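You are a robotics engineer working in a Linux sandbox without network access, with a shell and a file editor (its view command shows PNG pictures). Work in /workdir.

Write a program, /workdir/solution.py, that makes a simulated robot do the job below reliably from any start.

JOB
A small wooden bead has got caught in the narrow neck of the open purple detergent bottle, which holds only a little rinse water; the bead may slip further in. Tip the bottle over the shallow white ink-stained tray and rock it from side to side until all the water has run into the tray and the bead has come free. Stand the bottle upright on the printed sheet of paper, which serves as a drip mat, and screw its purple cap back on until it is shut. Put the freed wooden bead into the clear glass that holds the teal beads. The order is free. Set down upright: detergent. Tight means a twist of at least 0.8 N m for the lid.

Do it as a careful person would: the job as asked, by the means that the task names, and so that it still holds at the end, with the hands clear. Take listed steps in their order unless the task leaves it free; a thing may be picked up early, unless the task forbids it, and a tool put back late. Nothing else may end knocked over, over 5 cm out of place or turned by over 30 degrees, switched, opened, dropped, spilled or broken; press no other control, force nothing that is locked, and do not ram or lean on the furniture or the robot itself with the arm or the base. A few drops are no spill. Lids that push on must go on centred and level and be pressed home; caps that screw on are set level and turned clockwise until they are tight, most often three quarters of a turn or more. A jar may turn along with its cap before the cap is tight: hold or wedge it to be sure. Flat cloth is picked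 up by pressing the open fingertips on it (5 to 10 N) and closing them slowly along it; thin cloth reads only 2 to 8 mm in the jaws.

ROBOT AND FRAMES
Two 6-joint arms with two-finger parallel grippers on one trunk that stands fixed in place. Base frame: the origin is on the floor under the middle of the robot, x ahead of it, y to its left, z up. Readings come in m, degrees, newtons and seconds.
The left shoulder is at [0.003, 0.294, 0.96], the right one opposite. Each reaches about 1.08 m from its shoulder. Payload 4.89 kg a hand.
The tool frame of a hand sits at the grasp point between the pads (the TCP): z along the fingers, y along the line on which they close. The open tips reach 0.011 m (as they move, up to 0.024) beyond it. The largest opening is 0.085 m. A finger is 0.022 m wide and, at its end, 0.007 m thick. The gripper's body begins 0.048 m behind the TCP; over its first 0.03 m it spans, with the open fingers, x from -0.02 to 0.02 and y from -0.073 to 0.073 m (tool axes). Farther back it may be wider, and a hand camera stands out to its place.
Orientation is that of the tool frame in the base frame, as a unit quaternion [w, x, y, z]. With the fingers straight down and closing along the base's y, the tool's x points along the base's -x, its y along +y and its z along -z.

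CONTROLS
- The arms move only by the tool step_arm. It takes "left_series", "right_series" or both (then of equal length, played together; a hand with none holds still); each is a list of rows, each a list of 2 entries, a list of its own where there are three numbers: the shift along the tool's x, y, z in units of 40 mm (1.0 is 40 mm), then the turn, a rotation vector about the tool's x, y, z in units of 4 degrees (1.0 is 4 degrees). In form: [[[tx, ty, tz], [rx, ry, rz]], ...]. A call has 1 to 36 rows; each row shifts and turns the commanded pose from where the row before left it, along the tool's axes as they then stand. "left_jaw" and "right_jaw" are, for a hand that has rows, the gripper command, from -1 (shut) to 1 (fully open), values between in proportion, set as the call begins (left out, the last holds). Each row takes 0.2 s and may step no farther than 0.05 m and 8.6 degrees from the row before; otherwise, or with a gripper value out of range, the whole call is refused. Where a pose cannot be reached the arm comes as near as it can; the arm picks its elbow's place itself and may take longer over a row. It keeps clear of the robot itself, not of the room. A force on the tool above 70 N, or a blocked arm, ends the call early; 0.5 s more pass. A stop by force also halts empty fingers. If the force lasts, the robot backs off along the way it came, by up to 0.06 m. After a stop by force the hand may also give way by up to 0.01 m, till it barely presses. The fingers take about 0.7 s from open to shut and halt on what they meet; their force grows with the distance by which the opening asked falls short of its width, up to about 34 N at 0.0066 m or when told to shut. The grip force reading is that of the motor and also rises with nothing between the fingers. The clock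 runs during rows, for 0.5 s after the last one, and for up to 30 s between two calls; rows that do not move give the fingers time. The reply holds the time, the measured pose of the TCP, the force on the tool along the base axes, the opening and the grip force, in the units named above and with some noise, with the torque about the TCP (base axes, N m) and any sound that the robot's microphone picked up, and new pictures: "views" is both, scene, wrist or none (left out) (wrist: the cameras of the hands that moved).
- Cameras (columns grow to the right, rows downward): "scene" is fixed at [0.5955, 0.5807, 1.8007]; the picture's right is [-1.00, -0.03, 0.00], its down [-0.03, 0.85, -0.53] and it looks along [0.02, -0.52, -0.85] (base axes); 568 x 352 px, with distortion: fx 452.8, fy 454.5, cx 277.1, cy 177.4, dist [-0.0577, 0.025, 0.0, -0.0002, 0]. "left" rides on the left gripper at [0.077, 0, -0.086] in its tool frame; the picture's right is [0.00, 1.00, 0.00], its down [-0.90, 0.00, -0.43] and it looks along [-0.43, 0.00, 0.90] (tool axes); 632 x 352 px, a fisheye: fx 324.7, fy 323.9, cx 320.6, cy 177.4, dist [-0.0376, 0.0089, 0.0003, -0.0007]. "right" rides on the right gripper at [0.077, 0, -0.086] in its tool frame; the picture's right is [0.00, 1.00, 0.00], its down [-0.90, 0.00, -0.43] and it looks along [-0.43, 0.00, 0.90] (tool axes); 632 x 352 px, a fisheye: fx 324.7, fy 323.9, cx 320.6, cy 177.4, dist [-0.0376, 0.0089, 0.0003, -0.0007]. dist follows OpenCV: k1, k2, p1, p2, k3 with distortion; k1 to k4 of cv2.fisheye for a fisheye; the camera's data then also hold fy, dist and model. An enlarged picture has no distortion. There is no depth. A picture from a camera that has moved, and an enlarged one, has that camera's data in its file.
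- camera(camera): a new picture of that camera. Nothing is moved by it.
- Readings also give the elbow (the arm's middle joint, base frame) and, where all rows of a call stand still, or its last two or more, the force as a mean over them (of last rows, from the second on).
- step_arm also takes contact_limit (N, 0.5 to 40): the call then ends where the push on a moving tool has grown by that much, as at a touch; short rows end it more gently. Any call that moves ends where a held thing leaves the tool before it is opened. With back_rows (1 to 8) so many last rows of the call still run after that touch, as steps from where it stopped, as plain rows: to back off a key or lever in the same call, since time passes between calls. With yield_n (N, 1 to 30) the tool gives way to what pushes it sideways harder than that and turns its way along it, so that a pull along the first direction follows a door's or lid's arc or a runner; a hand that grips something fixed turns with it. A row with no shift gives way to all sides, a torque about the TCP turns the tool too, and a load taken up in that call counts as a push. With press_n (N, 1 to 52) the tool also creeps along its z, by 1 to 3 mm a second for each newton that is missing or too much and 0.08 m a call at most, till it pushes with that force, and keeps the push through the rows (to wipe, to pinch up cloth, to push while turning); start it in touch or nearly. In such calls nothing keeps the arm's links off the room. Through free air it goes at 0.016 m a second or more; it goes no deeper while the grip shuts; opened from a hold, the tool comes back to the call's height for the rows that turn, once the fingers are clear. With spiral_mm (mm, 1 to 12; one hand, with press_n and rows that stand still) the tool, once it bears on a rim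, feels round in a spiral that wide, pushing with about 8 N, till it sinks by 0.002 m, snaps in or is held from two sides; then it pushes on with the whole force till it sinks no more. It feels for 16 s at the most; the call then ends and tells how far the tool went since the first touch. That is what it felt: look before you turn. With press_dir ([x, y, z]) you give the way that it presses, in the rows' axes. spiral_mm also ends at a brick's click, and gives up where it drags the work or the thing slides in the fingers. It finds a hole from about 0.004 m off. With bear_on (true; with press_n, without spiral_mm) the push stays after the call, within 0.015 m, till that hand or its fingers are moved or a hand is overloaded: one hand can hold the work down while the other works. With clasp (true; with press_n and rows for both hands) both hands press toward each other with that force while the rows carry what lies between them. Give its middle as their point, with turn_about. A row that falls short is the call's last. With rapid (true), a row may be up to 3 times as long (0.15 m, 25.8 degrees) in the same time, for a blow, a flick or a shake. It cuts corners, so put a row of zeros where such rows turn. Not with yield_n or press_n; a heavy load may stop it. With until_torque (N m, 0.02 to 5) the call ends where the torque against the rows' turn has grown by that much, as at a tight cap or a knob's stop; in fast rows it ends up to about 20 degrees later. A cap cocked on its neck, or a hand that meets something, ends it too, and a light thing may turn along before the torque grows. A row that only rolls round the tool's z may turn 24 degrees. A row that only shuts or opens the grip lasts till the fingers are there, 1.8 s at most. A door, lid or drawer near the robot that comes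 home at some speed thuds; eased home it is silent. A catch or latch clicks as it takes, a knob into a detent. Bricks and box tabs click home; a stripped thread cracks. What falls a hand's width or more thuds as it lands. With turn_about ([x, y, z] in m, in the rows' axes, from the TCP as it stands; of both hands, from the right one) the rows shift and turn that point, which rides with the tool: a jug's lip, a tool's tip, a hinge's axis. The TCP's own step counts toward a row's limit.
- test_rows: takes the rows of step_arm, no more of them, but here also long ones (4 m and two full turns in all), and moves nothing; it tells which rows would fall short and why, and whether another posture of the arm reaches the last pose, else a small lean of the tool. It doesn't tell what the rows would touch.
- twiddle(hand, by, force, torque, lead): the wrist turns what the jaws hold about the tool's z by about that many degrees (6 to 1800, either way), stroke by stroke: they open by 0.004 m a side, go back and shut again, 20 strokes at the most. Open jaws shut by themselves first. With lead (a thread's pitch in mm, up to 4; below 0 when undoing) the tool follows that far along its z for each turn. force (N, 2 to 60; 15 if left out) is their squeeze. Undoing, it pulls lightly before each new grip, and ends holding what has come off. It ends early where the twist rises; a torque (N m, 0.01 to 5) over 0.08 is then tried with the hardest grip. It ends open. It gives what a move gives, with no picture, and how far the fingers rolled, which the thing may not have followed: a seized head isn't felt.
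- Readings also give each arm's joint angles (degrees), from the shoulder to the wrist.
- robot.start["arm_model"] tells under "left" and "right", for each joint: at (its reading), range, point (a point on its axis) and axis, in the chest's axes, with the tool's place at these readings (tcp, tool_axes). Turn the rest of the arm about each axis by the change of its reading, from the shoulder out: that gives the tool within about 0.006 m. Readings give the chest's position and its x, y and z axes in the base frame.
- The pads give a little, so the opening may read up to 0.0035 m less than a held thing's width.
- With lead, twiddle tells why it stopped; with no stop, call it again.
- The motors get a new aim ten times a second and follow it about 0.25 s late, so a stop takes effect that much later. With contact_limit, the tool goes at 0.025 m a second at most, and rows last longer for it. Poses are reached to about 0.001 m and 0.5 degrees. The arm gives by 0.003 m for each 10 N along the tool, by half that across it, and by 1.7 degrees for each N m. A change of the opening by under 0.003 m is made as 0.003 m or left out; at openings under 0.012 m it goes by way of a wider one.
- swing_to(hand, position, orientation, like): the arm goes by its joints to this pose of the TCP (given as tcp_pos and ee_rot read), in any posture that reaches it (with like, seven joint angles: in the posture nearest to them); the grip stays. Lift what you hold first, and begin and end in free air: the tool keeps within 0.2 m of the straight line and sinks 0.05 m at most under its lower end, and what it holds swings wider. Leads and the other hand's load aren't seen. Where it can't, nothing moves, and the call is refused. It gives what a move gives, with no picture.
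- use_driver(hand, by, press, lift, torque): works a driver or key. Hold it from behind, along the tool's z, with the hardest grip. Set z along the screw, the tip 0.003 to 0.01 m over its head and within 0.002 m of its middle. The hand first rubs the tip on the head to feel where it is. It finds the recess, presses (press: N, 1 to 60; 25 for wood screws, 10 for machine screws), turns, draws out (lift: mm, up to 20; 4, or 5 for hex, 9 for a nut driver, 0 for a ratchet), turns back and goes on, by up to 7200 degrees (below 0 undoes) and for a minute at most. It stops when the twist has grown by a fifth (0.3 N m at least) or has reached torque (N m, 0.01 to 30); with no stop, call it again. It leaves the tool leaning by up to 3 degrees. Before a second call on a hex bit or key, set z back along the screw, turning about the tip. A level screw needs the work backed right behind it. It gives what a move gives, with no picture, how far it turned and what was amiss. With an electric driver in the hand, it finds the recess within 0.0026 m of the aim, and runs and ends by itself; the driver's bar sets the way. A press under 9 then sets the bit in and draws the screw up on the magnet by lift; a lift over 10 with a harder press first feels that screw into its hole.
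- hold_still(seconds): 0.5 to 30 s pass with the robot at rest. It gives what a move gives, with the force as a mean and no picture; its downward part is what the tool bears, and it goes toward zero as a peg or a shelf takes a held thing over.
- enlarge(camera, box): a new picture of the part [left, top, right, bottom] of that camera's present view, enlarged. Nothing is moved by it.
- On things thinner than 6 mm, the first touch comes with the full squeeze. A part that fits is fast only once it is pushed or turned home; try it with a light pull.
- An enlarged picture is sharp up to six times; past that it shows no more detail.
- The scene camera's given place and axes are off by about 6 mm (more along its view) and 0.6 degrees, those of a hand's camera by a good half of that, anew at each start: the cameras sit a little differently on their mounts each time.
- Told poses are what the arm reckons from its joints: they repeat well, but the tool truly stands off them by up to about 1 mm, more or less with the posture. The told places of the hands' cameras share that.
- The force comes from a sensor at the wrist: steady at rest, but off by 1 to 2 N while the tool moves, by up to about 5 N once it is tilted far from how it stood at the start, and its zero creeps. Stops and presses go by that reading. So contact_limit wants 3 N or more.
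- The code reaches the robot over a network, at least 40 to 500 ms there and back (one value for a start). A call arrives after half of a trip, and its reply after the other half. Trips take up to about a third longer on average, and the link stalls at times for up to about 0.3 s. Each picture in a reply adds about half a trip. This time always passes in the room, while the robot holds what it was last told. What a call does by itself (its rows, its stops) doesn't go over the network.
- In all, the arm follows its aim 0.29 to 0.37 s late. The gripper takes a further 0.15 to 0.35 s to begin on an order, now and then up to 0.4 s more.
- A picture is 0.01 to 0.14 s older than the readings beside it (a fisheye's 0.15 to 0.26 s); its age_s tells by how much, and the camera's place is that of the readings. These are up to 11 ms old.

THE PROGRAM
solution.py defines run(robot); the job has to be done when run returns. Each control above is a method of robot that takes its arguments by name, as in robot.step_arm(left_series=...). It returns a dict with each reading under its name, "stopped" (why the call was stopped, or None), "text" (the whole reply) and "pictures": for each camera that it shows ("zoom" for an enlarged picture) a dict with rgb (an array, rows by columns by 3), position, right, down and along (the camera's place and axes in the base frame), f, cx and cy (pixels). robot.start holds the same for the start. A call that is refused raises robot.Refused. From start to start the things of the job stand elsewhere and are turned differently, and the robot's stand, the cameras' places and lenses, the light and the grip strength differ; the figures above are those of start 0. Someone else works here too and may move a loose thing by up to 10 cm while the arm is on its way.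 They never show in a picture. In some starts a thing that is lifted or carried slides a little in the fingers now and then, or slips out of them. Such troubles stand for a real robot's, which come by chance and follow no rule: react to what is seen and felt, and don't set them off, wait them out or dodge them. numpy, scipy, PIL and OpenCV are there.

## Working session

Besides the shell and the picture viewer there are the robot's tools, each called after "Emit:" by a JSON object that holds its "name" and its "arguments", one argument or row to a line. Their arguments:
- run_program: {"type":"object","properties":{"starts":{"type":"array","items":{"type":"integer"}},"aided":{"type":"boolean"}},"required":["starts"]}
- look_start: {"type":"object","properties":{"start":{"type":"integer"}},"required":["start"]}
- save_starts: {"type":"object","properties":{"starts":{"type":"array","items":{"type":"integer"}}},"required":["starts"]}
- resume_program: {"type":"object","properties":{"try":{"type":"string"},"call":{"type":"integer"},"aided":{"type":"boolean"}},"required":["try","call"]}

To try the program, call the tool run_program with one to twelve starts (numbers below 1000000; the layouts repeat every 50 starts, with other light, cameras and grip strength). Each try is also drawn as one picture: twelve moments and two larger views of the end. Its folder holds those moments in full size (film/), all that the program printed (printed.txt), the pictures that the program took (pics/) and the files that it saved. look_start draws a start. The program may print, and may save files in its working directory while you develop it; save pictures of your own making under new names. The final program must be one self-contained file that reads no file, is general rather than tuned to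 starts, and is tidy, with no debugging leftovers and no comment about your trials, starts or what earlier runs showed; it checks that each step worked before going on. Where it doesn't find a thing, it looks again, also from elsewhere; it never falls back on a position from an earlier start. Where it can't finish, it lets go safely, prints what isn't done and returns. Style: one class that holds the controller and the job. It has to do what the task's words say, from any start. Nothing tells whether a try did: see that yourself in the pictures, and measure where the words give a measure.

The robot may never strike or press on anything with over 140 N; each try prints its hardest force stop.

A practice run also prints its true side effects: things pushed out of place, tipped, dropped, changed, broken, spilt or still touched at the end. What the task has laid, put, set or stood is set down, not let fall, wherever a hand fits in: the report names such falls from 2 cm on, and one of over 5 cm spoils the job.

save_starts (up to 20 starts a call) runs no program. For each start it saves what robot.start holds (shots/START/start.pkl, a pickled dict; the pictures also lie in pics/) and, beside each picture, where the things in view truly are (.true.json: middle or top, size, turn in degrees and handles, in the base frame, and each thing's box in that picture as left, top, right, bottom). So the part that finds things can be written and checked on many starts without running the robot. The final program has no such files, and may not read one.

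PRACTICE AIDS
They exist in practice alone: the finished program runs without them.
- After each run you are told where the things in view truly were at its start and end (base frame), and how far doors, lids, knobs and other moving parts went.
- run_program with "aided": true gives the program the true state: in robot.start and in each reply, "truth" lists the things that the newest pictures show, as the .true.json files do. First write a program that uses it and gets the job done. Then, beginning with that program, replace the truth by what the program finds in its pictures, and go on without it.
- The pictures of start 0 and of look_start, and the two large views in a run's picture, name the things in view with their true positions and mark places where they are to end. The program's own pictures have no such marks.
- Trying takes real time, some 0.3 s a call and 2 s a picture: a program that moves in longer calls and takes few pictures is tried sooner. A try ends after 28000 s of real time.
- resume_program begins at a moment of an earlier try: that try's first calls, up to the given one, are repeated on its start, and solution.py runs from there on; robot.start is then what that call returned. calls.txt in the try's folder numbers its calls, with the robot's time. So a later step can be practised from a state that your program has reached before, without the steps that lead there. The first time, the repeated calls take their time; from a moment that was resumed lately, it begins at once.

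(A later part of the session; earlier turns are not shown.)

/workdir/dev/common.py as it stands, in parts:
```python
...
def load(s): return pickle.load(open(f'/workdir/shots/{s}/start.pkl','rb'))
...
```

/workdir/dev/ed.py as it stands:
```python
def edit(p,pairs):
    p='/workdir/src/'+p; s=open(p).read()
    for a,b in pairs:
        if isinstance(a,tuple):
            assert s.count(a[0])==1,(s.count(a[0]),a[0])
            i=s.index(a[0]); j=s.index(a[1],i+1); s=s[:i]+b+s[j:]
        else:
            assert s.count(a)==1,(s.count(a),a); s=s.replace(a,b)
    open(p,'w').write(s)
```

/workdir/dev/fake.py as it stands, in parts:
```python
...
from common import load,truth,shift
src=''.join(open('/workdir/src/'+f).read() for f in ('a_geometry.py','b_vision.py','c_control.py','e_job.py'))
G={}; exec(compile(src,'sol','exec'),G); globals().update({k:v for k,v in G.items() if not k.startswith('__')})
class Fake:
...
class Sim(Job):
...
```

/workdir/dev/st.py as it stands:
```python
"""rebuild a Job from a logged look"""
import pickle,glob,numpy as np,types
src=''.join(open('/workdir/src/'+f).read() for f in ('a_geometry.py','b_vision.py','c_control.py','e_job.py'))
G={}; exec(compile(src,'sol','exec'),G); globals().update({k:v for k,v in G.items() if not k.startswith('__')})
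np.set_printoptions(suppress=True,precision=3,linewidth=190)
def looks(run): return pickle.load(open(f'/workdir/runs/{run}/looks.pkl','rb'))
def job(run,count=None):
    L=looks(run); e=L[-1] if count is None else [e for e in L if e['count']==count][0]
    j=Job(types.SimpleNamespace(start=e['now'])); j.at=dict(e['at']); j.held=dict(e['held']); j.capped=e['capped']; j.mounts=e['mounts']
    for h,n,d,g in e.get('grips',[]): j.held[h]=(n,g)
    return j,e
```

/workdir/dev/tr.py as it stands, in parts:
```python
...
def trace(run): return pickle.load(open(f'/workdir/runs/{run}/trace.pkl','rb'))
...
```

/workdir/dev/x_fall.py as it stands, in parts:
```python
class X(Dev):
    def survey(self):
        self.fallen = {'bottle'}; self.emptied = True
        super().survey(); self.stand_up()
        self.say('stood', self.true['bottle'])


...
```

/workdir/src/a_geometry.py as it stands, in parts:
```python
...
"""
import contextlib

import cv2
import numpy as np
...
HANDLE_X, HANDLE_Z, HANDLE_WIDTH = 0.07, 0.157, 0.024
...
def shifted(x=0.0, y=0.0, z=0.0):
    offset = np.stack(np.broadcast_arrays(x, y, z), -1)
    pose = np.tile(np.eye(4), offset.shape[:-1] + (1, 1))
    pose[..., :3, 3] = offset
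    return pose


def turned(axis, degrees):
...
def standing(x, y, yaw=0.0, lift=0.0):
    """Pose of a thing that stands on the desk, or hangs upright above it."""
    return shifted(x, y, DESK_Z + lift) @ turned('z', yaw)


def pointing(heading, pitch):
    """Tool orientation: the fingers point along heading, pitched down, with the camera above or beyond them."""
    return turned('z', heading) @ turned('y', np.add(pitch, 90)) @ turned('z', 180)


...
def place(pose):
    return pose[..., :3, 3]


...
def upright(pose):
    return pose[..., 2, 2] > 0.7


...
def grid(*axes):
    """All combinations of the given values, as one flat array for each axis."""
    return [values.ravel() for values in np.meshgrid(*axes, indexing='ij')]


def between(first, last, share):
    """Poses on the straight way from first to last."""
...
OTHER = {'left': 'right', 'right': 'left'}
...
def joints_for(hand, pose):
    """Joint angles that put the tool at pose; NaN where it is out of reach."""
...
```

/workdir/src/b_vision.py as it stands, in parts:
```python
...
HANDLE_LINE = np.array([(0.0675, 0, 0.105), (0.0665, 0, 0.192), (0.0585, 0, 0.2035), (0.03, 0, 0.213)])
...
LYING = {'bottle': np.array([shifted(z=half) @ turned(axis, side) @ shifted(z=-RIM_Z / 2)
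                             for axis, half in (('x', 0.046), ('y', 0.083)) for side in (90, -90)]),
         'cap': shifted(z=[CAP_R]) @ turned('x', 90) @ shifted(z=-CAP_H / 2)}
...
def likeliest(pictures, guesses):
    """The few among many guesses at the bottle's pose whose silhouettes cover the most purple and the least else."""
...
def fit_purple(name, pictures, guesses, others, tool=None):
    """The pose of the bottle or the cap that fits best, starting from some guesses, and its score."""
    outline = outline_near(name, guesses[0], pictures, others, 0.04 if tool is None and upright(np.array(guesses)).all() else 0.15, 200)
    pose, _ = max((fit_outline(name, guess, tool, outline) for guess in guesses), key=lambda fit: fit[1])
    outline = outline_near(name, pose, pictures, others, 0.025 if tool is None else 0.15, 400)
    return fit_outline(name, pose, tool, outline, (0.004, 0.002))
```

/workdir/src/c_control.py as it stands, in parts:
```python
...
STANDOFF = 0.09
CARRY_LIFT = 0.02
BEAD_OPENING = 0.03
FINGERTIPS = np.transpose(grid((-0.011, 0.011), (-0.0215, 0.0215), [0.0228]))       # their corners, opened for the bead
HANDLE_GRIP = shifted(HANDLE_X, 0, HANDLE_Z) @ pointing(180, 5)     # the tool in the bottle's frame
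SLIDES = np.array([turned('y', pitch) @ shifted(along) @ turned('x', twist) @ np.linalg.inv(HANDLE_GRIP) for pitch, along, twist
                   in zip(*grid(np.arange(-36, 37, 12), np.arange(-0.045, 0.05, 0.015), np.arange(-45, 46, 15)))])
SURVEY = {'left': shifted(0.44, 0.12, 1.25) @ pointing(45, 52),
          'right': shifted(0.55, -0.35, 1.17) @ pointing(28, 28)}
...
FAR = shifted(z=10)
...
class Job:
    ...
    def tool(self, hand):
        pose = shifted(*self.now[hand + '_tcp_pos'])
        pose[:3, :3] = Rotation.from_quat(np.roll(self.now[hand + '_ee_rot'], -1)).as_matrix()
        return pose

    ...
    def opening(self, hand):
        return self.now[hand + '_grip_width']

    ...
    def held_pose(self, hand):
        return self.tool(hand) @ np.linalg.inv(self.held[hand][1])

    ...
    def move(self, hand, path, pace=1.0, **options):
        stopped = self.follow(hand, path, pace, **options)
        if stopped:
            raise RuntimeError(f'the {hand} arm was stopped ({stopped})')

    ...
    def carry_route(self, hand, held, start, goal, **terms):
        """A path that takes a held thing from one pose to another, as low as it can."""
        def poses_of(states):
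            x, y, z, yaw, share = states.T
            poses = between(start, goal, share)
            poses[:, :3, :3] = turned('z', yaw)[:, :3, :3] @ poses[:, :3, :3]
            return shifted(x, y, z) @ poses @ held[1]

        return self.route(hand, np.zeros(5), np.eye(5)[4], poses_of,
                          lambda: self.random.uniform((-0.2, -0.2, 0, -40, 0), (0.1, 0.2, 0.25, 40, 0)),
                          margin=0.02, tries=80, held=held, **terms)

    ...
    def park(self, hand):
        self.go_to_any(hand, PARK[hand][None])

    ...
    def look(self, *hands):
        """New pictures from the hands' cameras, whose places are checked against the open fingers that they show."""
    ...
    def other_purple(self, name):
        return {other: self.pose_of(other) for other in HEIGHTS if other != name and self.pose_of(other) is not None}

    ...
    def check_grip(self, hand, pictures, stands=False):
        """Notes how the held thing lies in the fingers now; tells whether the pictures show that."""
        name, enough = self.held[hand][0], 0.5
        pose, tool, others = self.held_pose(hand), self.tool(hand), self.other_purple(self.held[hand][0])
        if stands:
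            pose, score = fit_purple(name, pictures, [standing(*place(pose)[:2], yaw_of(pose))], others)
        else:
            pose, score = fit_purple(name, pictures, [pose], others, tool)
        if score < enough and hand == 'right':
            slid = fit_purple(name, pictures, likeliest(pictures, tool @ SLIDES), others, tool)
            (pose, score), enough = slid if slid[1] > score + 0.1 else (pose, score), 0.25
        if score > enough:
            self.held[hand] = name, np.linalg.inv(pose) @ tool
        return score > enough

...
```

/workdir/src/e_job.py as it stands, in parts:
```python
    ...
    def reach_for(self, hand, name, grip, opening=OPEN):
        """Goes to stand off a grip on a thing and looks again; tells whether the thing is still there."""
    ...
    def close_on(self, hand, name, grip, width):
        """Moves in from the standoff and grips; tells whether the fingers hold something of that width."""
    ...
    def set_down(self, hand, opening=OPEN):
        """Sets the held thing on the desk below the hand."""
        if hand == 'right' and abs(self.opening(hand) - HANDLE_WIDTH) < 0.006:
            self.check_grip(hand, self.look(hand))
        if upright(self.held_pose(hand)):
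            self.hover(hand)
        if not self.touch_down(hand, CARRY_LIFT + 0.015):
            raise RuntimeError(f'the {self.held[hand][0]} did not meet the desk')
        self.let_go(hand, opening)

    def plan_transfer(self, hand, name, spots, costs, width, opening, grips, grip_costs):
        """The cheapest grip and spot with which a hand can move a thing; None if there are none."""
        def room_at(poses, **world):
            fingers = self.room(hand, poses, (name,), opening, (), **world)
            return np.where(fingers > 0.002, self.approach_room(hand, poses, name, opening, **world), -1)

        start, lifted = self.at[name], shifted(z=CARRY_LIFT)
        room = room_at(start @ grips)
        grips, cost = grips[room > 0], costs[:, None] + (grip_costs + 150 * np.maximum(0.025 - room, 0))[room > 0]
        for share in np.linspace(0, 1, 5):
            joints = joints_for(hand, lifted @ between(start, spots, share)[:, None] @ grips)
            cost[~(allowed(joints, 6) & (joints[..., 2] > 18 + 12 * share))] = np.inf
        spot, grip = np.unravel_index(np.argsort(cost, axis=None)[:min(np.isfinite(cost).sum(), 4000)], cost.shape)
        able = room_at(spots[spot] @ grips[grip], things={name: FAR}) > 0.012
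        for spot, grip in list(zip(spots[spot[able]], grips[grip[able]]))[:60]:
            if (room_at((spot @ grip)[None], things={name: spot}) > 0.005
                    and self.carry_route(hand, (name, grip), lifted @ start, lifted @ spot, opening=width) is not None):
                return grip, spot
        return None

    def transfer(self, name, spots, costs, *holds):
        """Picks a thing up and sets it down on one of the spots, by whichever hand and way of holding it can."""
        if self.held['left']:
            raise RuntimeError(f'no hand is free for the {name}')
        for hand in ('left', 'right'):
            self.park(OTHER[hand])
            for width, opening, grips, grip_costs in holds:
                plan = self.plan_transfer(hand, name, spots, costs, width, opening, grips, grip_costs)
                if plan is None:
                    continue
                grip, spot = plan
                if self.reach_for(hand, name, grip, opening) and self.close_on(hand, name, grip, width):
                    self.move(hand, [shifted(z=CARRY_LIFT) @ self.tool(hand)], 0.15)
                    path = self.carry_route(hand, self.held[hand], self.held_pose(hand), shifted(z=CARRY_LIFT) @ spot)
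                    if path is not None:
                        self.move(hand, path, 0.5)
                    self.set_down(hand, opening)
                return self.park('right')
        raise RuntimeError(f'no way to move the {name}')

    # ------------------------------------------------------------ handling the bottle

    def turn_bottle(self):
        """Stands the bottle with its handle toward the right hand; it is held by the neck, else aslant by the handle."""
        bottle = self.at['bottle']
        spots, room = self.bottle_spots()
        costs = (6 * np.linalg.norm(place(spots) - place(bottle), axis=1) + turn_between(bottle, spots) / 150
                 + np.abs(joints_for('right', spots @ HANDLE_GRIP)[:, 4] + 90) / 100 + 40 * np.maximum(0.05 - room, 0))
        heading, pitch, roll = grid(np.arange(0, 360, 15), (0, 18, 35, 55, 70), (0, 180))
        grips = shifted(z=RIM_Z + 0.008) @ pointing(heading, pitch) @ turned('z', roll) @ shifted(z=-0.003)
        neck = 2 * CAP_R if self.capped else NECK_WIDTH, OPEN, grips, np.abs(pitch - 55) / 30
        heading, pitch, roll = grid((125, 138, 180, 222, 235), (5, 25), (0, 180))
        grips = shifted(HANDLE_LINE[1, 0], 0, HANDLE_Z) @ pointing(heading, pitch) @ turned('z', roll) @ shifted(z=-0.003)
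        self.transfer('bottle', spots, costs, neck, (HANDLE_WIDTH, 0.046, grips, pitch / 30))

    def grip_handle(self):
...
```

```bash
cd /workdir; cat runs/033_start16/dev.txt | cut -c1-220 | head -30; echo; cat runs/032_start39/dev.txt | cut -c1-200
```

```text
[16 246s] MOVED bottle left [-28.   0.  28.] tilt 31 survey/stand_up/turn_bottle/transfer
[16 246s] MOVED tray None [-30.  50.   0.] tilt 0 survey/stand_up/turn_bottle/transfer
[16 246s] MOVED cap None [-107.   38.    0.] tilt 0 survey/stand_up/turn_bottle/transfer
[17 251s] MOVED tray None [-14.  29.   0.] tilt 0 survey/stand_up/turn_bottle/transfer
[17 251s] MOVED cap None [-23.  -1.   0.] tilt 0 survey/stand_up/turn_bottle/transfer
[20 260s] TEXT bottle/transfer/set_down/let_go/set_jaws ['heard: thud']
[20 260s] MOVED tray None [11.  4.  0.] tilt 0 bottle/transfer/set_down/let_go/set_jaws
[27 278s] has_moved tray [-29.  75.   0.]
[44 331s] stood {'name': 'laundry detergent', 'centre': [0.493, 0.241, 0.881], 'size': [0.165, 0.092, 0.283], 'yaw': -134.0, 'tilt': 0, 'foot_top_z': [0.74, 1.023], 'handles': [[0.446, 0.193, 0.903]]}
[48 343s] MISS cap 0
[50 346s] MISS cap 0
[52 350s] MISS cap 0
[54 353s] MISS cap 0
[56 358s] MISS cap 0
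[58 365s] MISS cap 0
[60 369s] MISS cap 0
[62 374s] MISS cap 0
[65 384s] MISS cap 0
[67 390s] MISS cap 0
[67 390s] clear_hands
[71 404s] MISS cap 0
[73 409s] MISS cap 0
[75 413s] MISS cap 0
[78 425s] MISS cap 0
[80 430s] MISS cap 0
[82 437s] MISS cap 0
[84 442s] MISS cap 0
[86 447s] MISS cap 0
[88 453s] MISS cap 0
[90 458s] MISS cap 0

[23 253s] stood {'name': 'laundry detergent', 'centre': [0.617, 0.415, 0.881], 'size': [0.165, 0.092, 0.283], 'yaw': -89.0, 'tilt': 0, 'foot_top_z': [0.74, 1.023], 'handles': [[0.618, 0.348, 0.903]]}
[59 344s] tight True -97 1.0 0.2477 spirals 1
[71 377s] MOVED bottle right [-9. -1. -2.] tilt 7 and_on_paper/carry_to_paper/carry_to_any
[73 377s] GRIP right bottle  [-2. -2.  8.]
[91 415s] pinch True [ 26. -32.] over 4.5 w 0.0177 pitch 90
[100 435s] clear_hands
```

View /workdir/runs/033_start16/film.png

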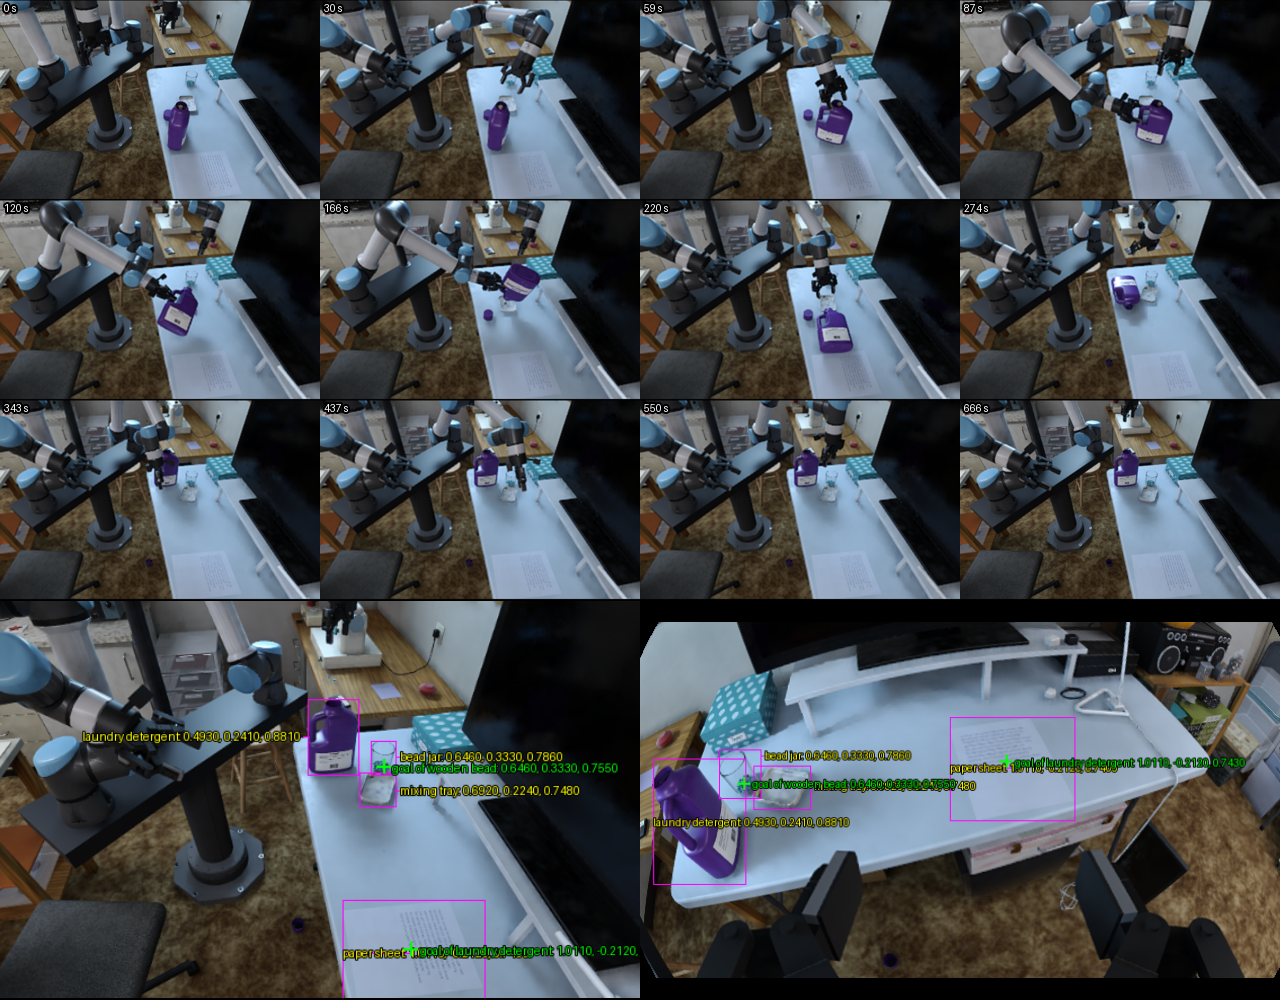

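```bash
cd /workdir/dev; cat > g10.py <<'EOF'
from st import *
import sys
for run in sys.argv[1:]:
    T=pickle.load(open(f'/workdir/runs/{run}/trace.pkl','rb')); print(run)
    for t in T:
        if 'transfer' not in t['where'] or 'left_tcp_pos' not in t['now'] or t['now']['left_grip_width']>.07: continue
        b=[x for x in t['now'].get('truth') or [] if x['name']=='laundry detergent']
        if not b: continue
        j=Job(types.SimpleNamespace(start=t['now'])); I=np.linalg.inv(j.tool('left'))
        c=1000*place(I@shifted(*b[0]['centre']))
        print(' ',t['count'],t['where'][-22:],'tilt',b[0]['tilt'],'c',c.round(),'w',j.opening('left'),'F',t['now']['left_force'],'M',t['now']['left_moment'],'tcp',np.round(t['now']['left_tcp_pos'],2),'z',j.tool('left')[:3,2].round(2),t['now']['left_gripper_force'])
EOF
python3 g10.py 033_start16 031_start35 032_start39
```

```text
033_start16
  14 sfer/close_on/set_jaws tilt 90 c [97.  0. 70.] w 0.0517 F [0.4, 0.8, 0.3] M [-0.09, 0.02, -0.06] tcp [0.77 0.06 0.79] z [ 0.35 -0.45 -0.82] 32.5
  15 p/turn_bottle/transfer tilt 90 c [85.  0. 85.] w 0.052 F [0.4, 0.7, 0.0] M [-0.12, 0.03, -0.1] tcp [0.77 0.06 0.81] z [ 0.35 -0.45 -0.82] 32.3
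  16 p/turn_bottle/transfer tilt 31 c [ 56.   1. 113.] w 0.0517 F [0.1, -0.5, -1.3] M [0.01, 0.02, -0.03] tcp [0.61 0.14 1.01] z [-0.07  0.04 -1.  ] 30.8
  17 p/turn_bottle/transfer tilt 21 c [ 55.   1. 116.] w 0.0517 F [-0.7, -0.6, -1.4] M [-0.11, -0.06, -0.13] tcp [0.55 0.18 1.02] z [-0.58  0.58 -0.57] 30.6
  18 ransfer/set_down/hover tilt 20 c [ 55.   1. 115.] w 0.0517 F [-0.2, -1.0, -1.9] M [-0.01, 0.02, -0.11] tcp [0.55 0.18 1.02] z [-0.58  0.58 -0.58] 31.0
  19 er/set_down/touch_down tilt 20 c [ 55.   1. 115.] w 0.0517 F [-0.2, -0.9, 0.2] M [0.02, 0.08, -0.12] tcp [0.55 0.18 1.  ] z [-0.58  0.58 -0.58] 30.3
  34 sfer/close_on/set_jaws tilt 90 c [113.   0.  39.] w 0.0517 F [0.2, 0.5, 0.5] M [-0.08, 0.01, 0.04] tcp [0.67 0.01 0.79] z [-0.56 -0.11 -0.82] 32.8
  35 p/turn_bottle/transfer tilt 90 c [113.   0.  38.] w 0.0517 F [-0.1, 0.8, -1.5] M [-0.26, -0.13, 0.02] tcp [0.67 0.01 0.81] z [-0.57 -0.11 -0.82] 32.2
  36 p/turn_bottle/transfer tilt 45 c [113.   0.  38.] w 0.0517 F [0.5, 0.9, -1.6] M [-0.21, -0.07, -0.05] tcp [0.62 0.09 0.97] z [-0.09 -0.6  -0.8 ] 32.3
  37 p/turn_bottle/transfer tilt 0 c [114.   0.  38.] w 0.0517 F [1.0, 1.4, -2.0] M [-0.1, -0.03, -0.19] tcp [0.49 0.24 1.02] z [ 0.25 -0.92 -0.3 ] 32.7
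  38 ransfer/set_down/hover tilt 0 c [113.   0.  39.] w 0.0517 F [1.0, 1.1, -2.2] M [-0.13, -0.03, -0.16] tcp [0.49 0.24 1.02] z [ 0.25 -0.92 -0.3 ] 32.0
  39 er/set_down/touch_down tilt 0 c [113.  -0.  39.] w 0.0517 F [1.3, 1.4, 0.2] M [-0.11, -0.02, -0.15] tcp [0.49 0.24 1.  ] z [ 0.25 -0.92 -0.3 ] 32.5
031_start35
  8 fer/reach_for/set_jaws tilt 90 c [-16. -11. 264.] w 0.0459 F [0.8, -3.0, 0.6] M [0.34, 0.12, 0.21] tcp [0.77 0.04 1.02] z [ 0.44  0.25 -0.86] 0.0
  9 er/reach_for/go_to_any tilt 90 c [ -1.  26. 141.] w 0.0459 F [0.1, -3.0, 0.2] M [0.38, 0.0, 0.21] tcp [0.79 0.09 0.91] z [ 0.47 -0.09 -0.88] 0.0
  10 er/reach_for/go_to_any tilt 90 c [  2. -53. 135.] w 0.0459 F [-0.3, -3.4, -0.8] M [0.36, -0.16, 0.3] tcp [0.75 0.15 0.85] z [ 0.56 -0.39 -0.74] 0.1
  12 ttle/transfer/close_on tilt 90 c [ -4. -54.  74.] w 0.0459 F [-0.4, -2.4, -0.2] M [0.25, -0.08, 0.22] tcp [0.78 0.13 0.81] z [ 0.55 -0.39 -0.74] 0.2
  13 ttle/transfer/close_on tilt 90 c [ -4. -54.  43.] w 0.0459 F [-0.2, -3.3, -0.2] M [0.33, -0.06, 0.27] tcp [0.8  0.11 0.79] z [ 0.55 -0.39 -0.74] 0.1
  14 sfer/close_on/set_jaws tilt 90 c [ -4. -54.  43.] w 0.0241 F [-0.2, -3.3, 0.0] M [0.34, -0.04, 0.3] tcp [0.8  0.11 0.79] z [ 0.55 -0.39 -0.74] 45.2
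  15 p/turn_bottle/transfer tilt 90 c [ -4. -55.  43.] w 0.0241 F [-0.5, -3.0, -2.6] M [0.33, -0.06, 0.24] tcp [0.8  0.11 0.81] z [ 0.55 -0.38 -0.74] 45.4
  16 p/turn_bottle/transfer tilt 45 c [ -4. -54.  43.] w 0.0241 F [0.6, -1.9, -1.2] M [0.25, 0.18, 0.1] tcp [0.76 0.11 0.91] z [ 0.43  0.31 -0.84] 44.9
  17 p/turn_bottle/transfer tilt 1 c [ -4. -54.  43.] w 0.0241 F [2.4, -0.5, 0.2] M [-0.2, 0.28, 0.29] tcp [0.75 0.07 0.92] z [ 0.31  0.85 -0.42] 44.8
  18 ransfer/set_down/hover tilt 1 c [ -4. -54.  43.] w 0.0241 F [2.2, -0.4, 0.2] M [-0.21, 0.27, 0.26] tcp [0.75 0.07 0.92] z [ 0.31  0.85 -0.42] 44.9
  19 er/set_down/touch_down tilt 1 c [ -3. -54.  43.] w 0.0241 F [2.0, -1.0, 1.7] M [-0.24, 0.24, 0.26] tcp [0.75 0.08 0.9 ] z [ 0.31  0.85 -0.42] 45.1
  20 t_down/let_go/set_jaws tilt 0 c [ -3. -54.  45.] w 0.0456 F [1.9, -0.6, 1.9] M [-0.21, 0.17, 0.25] tcp [0.75 0.08 0.9 ] z [ 0.31  0.85 -0.42] 0.1
  21 ansfer/set_down/let_go tilt 0 c [ -3. -54. 135.] w 0.0456 F [2.1, -0.2, 1.5] M [-0.18, 0.16, 0.21] tcp [ 0.72 -0.    0.93] z [ 0.31  0.85 -0.42] 0.0
  22 ransfer/park/go_to_any tilt 0 c [ -3. -54. 135.] w 0.0456 F [2.3, 0.0, 1.6] M [-0.2, 0.19, 0.23] tcp [ 0.72 -0.    0.93] z [ 0.31  0.85 -0.42] 0.1
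032_start39
  13 sfer/close_on/set_jaws tilt 90 c [95.  2. 71.] w 0.0503 F [1.2, 1.3, -0.2] M [-0.17, 0.14, 0.15] tcp [0.69 0.28 0.79] z [-0.28  0.54 -0.79] 36.2
  14 p/turn_bottle/transfer tilt 90 c [95.  2. 72.] w 0.0503 F [1.4, 1.1, -2.5] M [-0.25, 0.06, 0.16] tcp [0.69 0.28 0.81] z [-0.29  0.54 -0.79] 36.1
  15 p/turn_bottle/transfer tilt 46 c [95.  2. 72.] w 0.0503 F [0.3, 0.5, -2.1] M [-0.16, -0.1, -0.02] tcp [0.72 0.34 0.97] z [ 0.26  0.27 -0.93] 36.3
  16 p/turn_bottle/transfer tilt 1 c [96.  2. 72.] w 0.0503 F [-0.7, 0.2, -2.1] M [-0.03, -0.06, -0.05] tcp [0.61 0.41 1.02] z [ 0.8   0.21 -0.57] 37.0
  17 ransfer/set_down/hover tilt 1 c [96.  2. 71.] w 0.0503 F [-0.4, 0.3, -2.2] M [-0.04, -0.06, -0.07] tcp [0.61 0.41 1.02] z [ 0.8   0.21 -0.57] 36.5
  18 er/set_down/touch_down tilt 1 c [95.  2. 71.] w 0.0503 F [-0.8, 0.9, 0.1] M [-0.12, 0.0, -0.12] tcp [0.61 0.41 1.  ] z [ 0.8   0.21 -0.57] 36.2
```

```bash
cd /workdir/dev; python3 - <<'EOF'
from ed import edit
edit('c_control.py',[
(("SLIDES = np.array","SURVEY = {"),'''SLIDES = np.array([turned('y', pitch) @ shifted(along) @ turned('x', twist)       # of a thing, in the tool's axes
                   for pitch in range(-36, 37, 12) for along in np.arange(-3, 4) * 0.015 for twist in range(-45, 46, 15)])
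'''),
("CARRY_LIFT = 0.02\n","CARRY_LIFT, FALLEN_LIFT = 0.02, 0.08\n"),
("margin=0.02, tries=80","margin=0.02 if upright(start) else 0.04, tries=80"),
("""        name, enough = self.held[hand][0], 0.5
        pose, tool, others = self.held_pose(hand), self.tool(hand), self.other_purple(self.held[hand][0])
""","""        (name, grip), enough = self.held[hand], 0.5
        pose, tool, others = self.held_pose(hand), self.tool(hand), self.other_purple(name)
"""),
("        if score < enough and hand == 'right':\n            slid = fit_purple(name, pictures, likeliest(pictures, tool @ SLIDES), others, tool)",
 "        if score < enough and name == 'bottle':\n            slid = fit_purple(name, pictures, likeliest(pictures, tool @ SLIDES @ np.linalg.inv(grip)), others, tool)"),
])
edit('e_job.py',[
("""        if hand == 'right' and abs(self.opening(hand) - HANDLE_WIDTH) < 0.006:
            self.check_grip(hand, self.look(hand))
""","""        if self.held[hand][0] == 'bottle':
            self.check_grip(hand, self.look(hand))
"""),
("""        start, lifted = self.at[name], shifted(z=CARRY_LIFT)
        room = room_at(start @ grips)
""","""        room = room_at(self.at[name] @ grips)
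        start = shifted(z=CARRY_LIFT if upright(self.at[name]) else FALLEN_LIFT) @ self.at[name]
        lifted = shifted(z=CARRY_LIFT)
"""),
("lifted @ between(start, spots, share)[:, None] @ grips","between(start, lifted @ spots, share)[:, None] @ grips"),
("(name, grip), lifted @ start, lifted @ spot,","(name, grip), start, lifted @ spot,"),
(("        for hand in ('left', 'right'):\n            self.park(OTHER[hand])","    # ------------------------------------------------------------ handling the bottle"),
'''        for (width, opening, grips, grip_costs), hand in itertools.product(holds, ('left', 'right')):
            self.park(OTHER[hand])
            plan = self.plan_transfer(hand, name, spots, costs, width, opening, grips, grip_costs)
            if plan:
                break
        else:
            raise RuntimeError(f'no way to move the {name}')
        grip, spot = plan
        if self.reach_for(hand, name, grip, opening) and self.close_on(hand, name, grip, width):
            lift = CARRY_LIFT if upright(self.held_pose(hand)) else FALLEN_LIFT
            self.move(hand, [shifted(z=lift) @ self.tool(hand)], 0.15)
            if name == 'bottle':
                self.check_grip(hand, self.look(hand))
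            path = self.carry_route(hand, self.held[hand], self.held_pose(hand), shifted(z=CARRY_LIFT) @ spot)
            self.move(hand, [shifted(z=CARRY_LIFT - lift) @ self.tool(hand)] if path is None else path, 0.5)
            self.set_down(hand, opening)
        if hand == 'right':
            self.park(hand)

'''),
("""it is held by the neck, else aslant by the handle.""","""a fallen one is best held aslant by the handle."""),
("""        self.transfer('bottle', spots, costs, neck, (HANDLE_WIDTH, 0.046, grips, pitch / 30))
""","""        handle = HANDLE_WIDTH, 0.046, grips, pitch / 30
        self.transfer('bottle', spots, costs, *((neck, handle) if upright(bottle) else (handle, neck)))
"""),
])
edit('a_geometry.py',[("import contextlib\n","import contextlib\nimport itertools\n")])
EOF
export OMP_NUM_THREADS=1 OPENBLAS_NUM_THREADS=1; python3 fall.py bottle 60 pour | cut -c1-900;  python3 fall.py bottle 60 | cut -c1-900; python3 gev.py | head -1
```

```text
60 of 60 cpu 7 lH-,rH-,l55 lH24 lH24 lH24 lH24 lH24 lH24 lH-,rH-,l35 lH-,rH-,l55 lH24 lH-,rH-,l35 lH-,rH-,l55 lH24 lH24 lH24 lH24 lH-,rH-,l35 lH24 lH-,rH-,l55 lH-,rH-,l35 lH-,rH-,l35 lH24 lH-,rH-,l55 lH24 lH-,rH-,l35 lH5 lH24 lH-,rH-,l35 lH-,rH-,l55 lH-,rH-,l55 lH-,rH-,l35 lH24 lH-,rH-,l17 lH-,rH-,l35 lH24 lH24 lH24 lH-,rH-,l17 lH-,rH-,l35 lH-,rH-,l35 lH24 lH-,rH-,l55 lH24 lH-,rH-,l35 lH24 lH24 lH24 lH24 lH-,rH-,l35 lH24 lH-,rH-,l55 lH-,rH-,l55 lH5 lH-,rH-,l35 lH24 lH-,rH-,l55 lH-,rH-,l17 lH24 lH-,rH-,l35 lH-,rH-,l35
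(1, 'no way to move the bottle', ['lH-', 'rH-', 'l-', 'r-'], 'a0.28 b0.33 dir124 up0', 0, 13)
(3, 'no way to move the bottle', ['lH-', 'rH-', 'l-', 'r-'], 'a0.93 b0.31 dir63 up0', 0, 17)
(4, 'no way to move the bottle', ['lH-', 'rH-', 'l-', 'r-'], 'a0.79 b0.18 dir45 up1', 0, 16)
(13, 'no way to move the bottle', ['lH-', 'rH-', 'l-', 'r-'], 'a0.87 b0.00 dir-113 up0', 0, 19)
(15, 'no way to move the bottle', ['lH-', 'rH-', 'l-', 'r-'], 'a0.61 b0.31 dir44 up0', 1, 12)
(26, 'no way to move the bottle', ['lH-', 'rH-', 'l-', 'r-'], 'a0.89 b0.32 dir20 up0', 0, 18)
(44, 'no way to move the bottle', ['lH-', 'rH-', 'l-', 'r-'], 'a0.63 b0.30 dir11 up1', 0, 13)
(58, 'no way to move the bottle', ['lH-', 'rH-', 'l-', 'r-'], 'a0.74 b0.25 dir44 up0', 0, 16)
(59, 'no way to move the bottle', ['lH-', 'rH-', 'l-', 'r-'], 'a0.49 b0.21 dir40 up0', 2, 11)
51 of 60 cpu 19 lH-,rH-,l55 lH24 lH24 lH-,rH-,l55 lH-,rH-,l55 lH24 lH24 lH24 lH24 lH5 lH24 lH-,rH-,l35 lH5 lH24 lH5 lH5 lH24 lH5 lH24 lH5 lH-,rH-,l17 lH24,lH24,lH24 lH5 lH24 lH-,rH-,l35 lH24 lH-,rH-,l55 lH-,rH-,l35 lH-,rH-,l55 lH-,rH-,l35 lH-,rH-,l17 lH24 lH24 lH-,rH-,l0 lH-,rH-,l55 lH5 lH-,rH-,l35 lH5 lH-,rH-,l0 lH-,rH-,l35 lH24 lH-,rH-,l35 lH5 lH24,lH24 lH24 lH24 lH5 lH5 lH24 lH5 lH24
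150 unseen 0 centre [ 2.9  6.5  9.1 16.9] handle [ 4.2  5.8  7.9 15.9] tilt [ 0.7  1.8  2.5 14.3] sec 0.29 score [0.32 0.47 0.55 0.63 0.71]
```

```bash
cd /workdir/dev; cat > /tmp/d.py <<'EOF'
import sys; sys.path.insert(0,'/workdir/dev')
from fake import *
np.set_printoptions(suppress=True,precision=3,linewidth=190)
f=Fake(0); j=Sim(f); j.survey(); j.park('left'); j.park('right')
for k in ('cap','tray','glass'): j.at[k]=FAR
heading, pitch, roll = grid((125, 138,150, 180, 210,222, 235), (5, 25), (0, 180))
grips = shifted(HANDLE_LINE[1, 0], 0, HANDLE_Z) @ pointing(heading, pitch) @ turned('z', roll) @ shifted(z=-0.003)
for a,b,yaw in ((.5,.2,200),(.5,.2,240),(.8,.2,200),(.8,.2,170)):
  for side in (0,1):
    P=standing(*place(j.at['desk']@shifted(a,b))[:2],yaw)@LYING['bottle'][side]; j.at['bottle']=P
    S=P@grips; q=joints_for('right',S); k=np.flatnonzero((S[:,2,2]<-.3)&(pitch==5)&(roll==0))
    print(a,b,yaw,side,[(int(heading[i]),q[i].round().tolist(),j.room('right',S[i][None],('bottle',),.046,()).round(3)[0].item()) for i in k])
EOF
python3 /tmp/d.py
```

```text
0.5 0.2 200 0 [(210, [26.0, 53.0, 71.0, 4.0, -100.0, -87.0], 0.009), (222, [25.0, 57.0, 58.0, -17.0, -99.0, -86.0], 0.012), (235, [25.0, 66.0, 38.0, -42.0, -98.0, -86.0], 0.016)]
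0.5 0.2 200 1 [(125, [16.0, 61.0, 47.0, -37.0, -83.0, 87.0], 0.016), (138, [16.0, 54.0, 64.0, -14.0, -82.0, 87.0], 0.012), (150, [16.0, 51.0, 76.0, 7.0, -81.0, 88.0], 0.009)]
0.5 0.2 240 0 [(210, [8.0, 56.0, 67.0, -7.0, -51.0, -120.0], 0.009), (222, [10.0, 59.0, 57.0, -25.0, -59.0, -126.0], 0.012), (235, [13.0, 65.0, 41.0, -45.0, -69.0, -130.0], 0.016)]
0.5 0.2 240 1 [(125, [7.0, nan, nan, nan, -60.0, 41.0], -1.0), (138, [5.0, 77.0, 23.0, -53.0, -49.0, 43.0], 0.012), (150, [3.0, 70.0, 40.0, -32.0, -39.0, 48.0], 0.009)]
0.8 0.2 200 0 [(210, [3.0, 69.0, 39.0, -12.0, -81.0, -98.0], 0.009), (222, [4.0, nan, nan, nan, -83.0, -101.0], -1.0), (235, [5.0, nan, nan, nan, -86.0, -102.0], -1.0)]
0.8 0.2 200 1 [(125, [-2.0, nan, nan, nan, -73.0, 71.0], -1.0), (138, [-4.0, nan, nan, nan, -68.0, 73.0], -1.0), (150, [-5.0, 74.0, 28.0, -21.0, -64.0, 77.0], 0.009)]
0.8 0.2 170 0 [(210, [14.0, nan, nan, nan, -116.0, -77.0], -1.0), (222, [13.0, nan, nan, nan, -112.0, -73.0], -1.0), (235, [12.0, nan, nan, nan, -107.0, -71.0], -1.0)]
0.8 0.2 170 1 [(125, [5.0, nan, nan, nan, -94.0, 102.0], -1.0), (138, [6.0, nan, nan, nan, -97.0, 101.0], -1.0), (150, [7.0, 70.0, 36.0, -14.0, -99.0, 98.0], 0.009)]
```

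```bash
cd /workdir; wc -l src/*; ls runs | tail -20
```

```text
  244 src/a_geometry.py
  246 src/b_vision.py
  357 src/c_control.py
    1 src/dev.sh
  613 src/e_job.py
    1 src/final.sh
  117 src/z_dev.py
 1579 total
028_start5
028_start8
029_start36
029_start5
029_start8
030_start1
030_start12
030_start13
030_start16
030_start19
030_start21
030_start27
030_start35
030_start37
030_start38
030_start39
030_start7
031_start35
032_start39
033_start16
```

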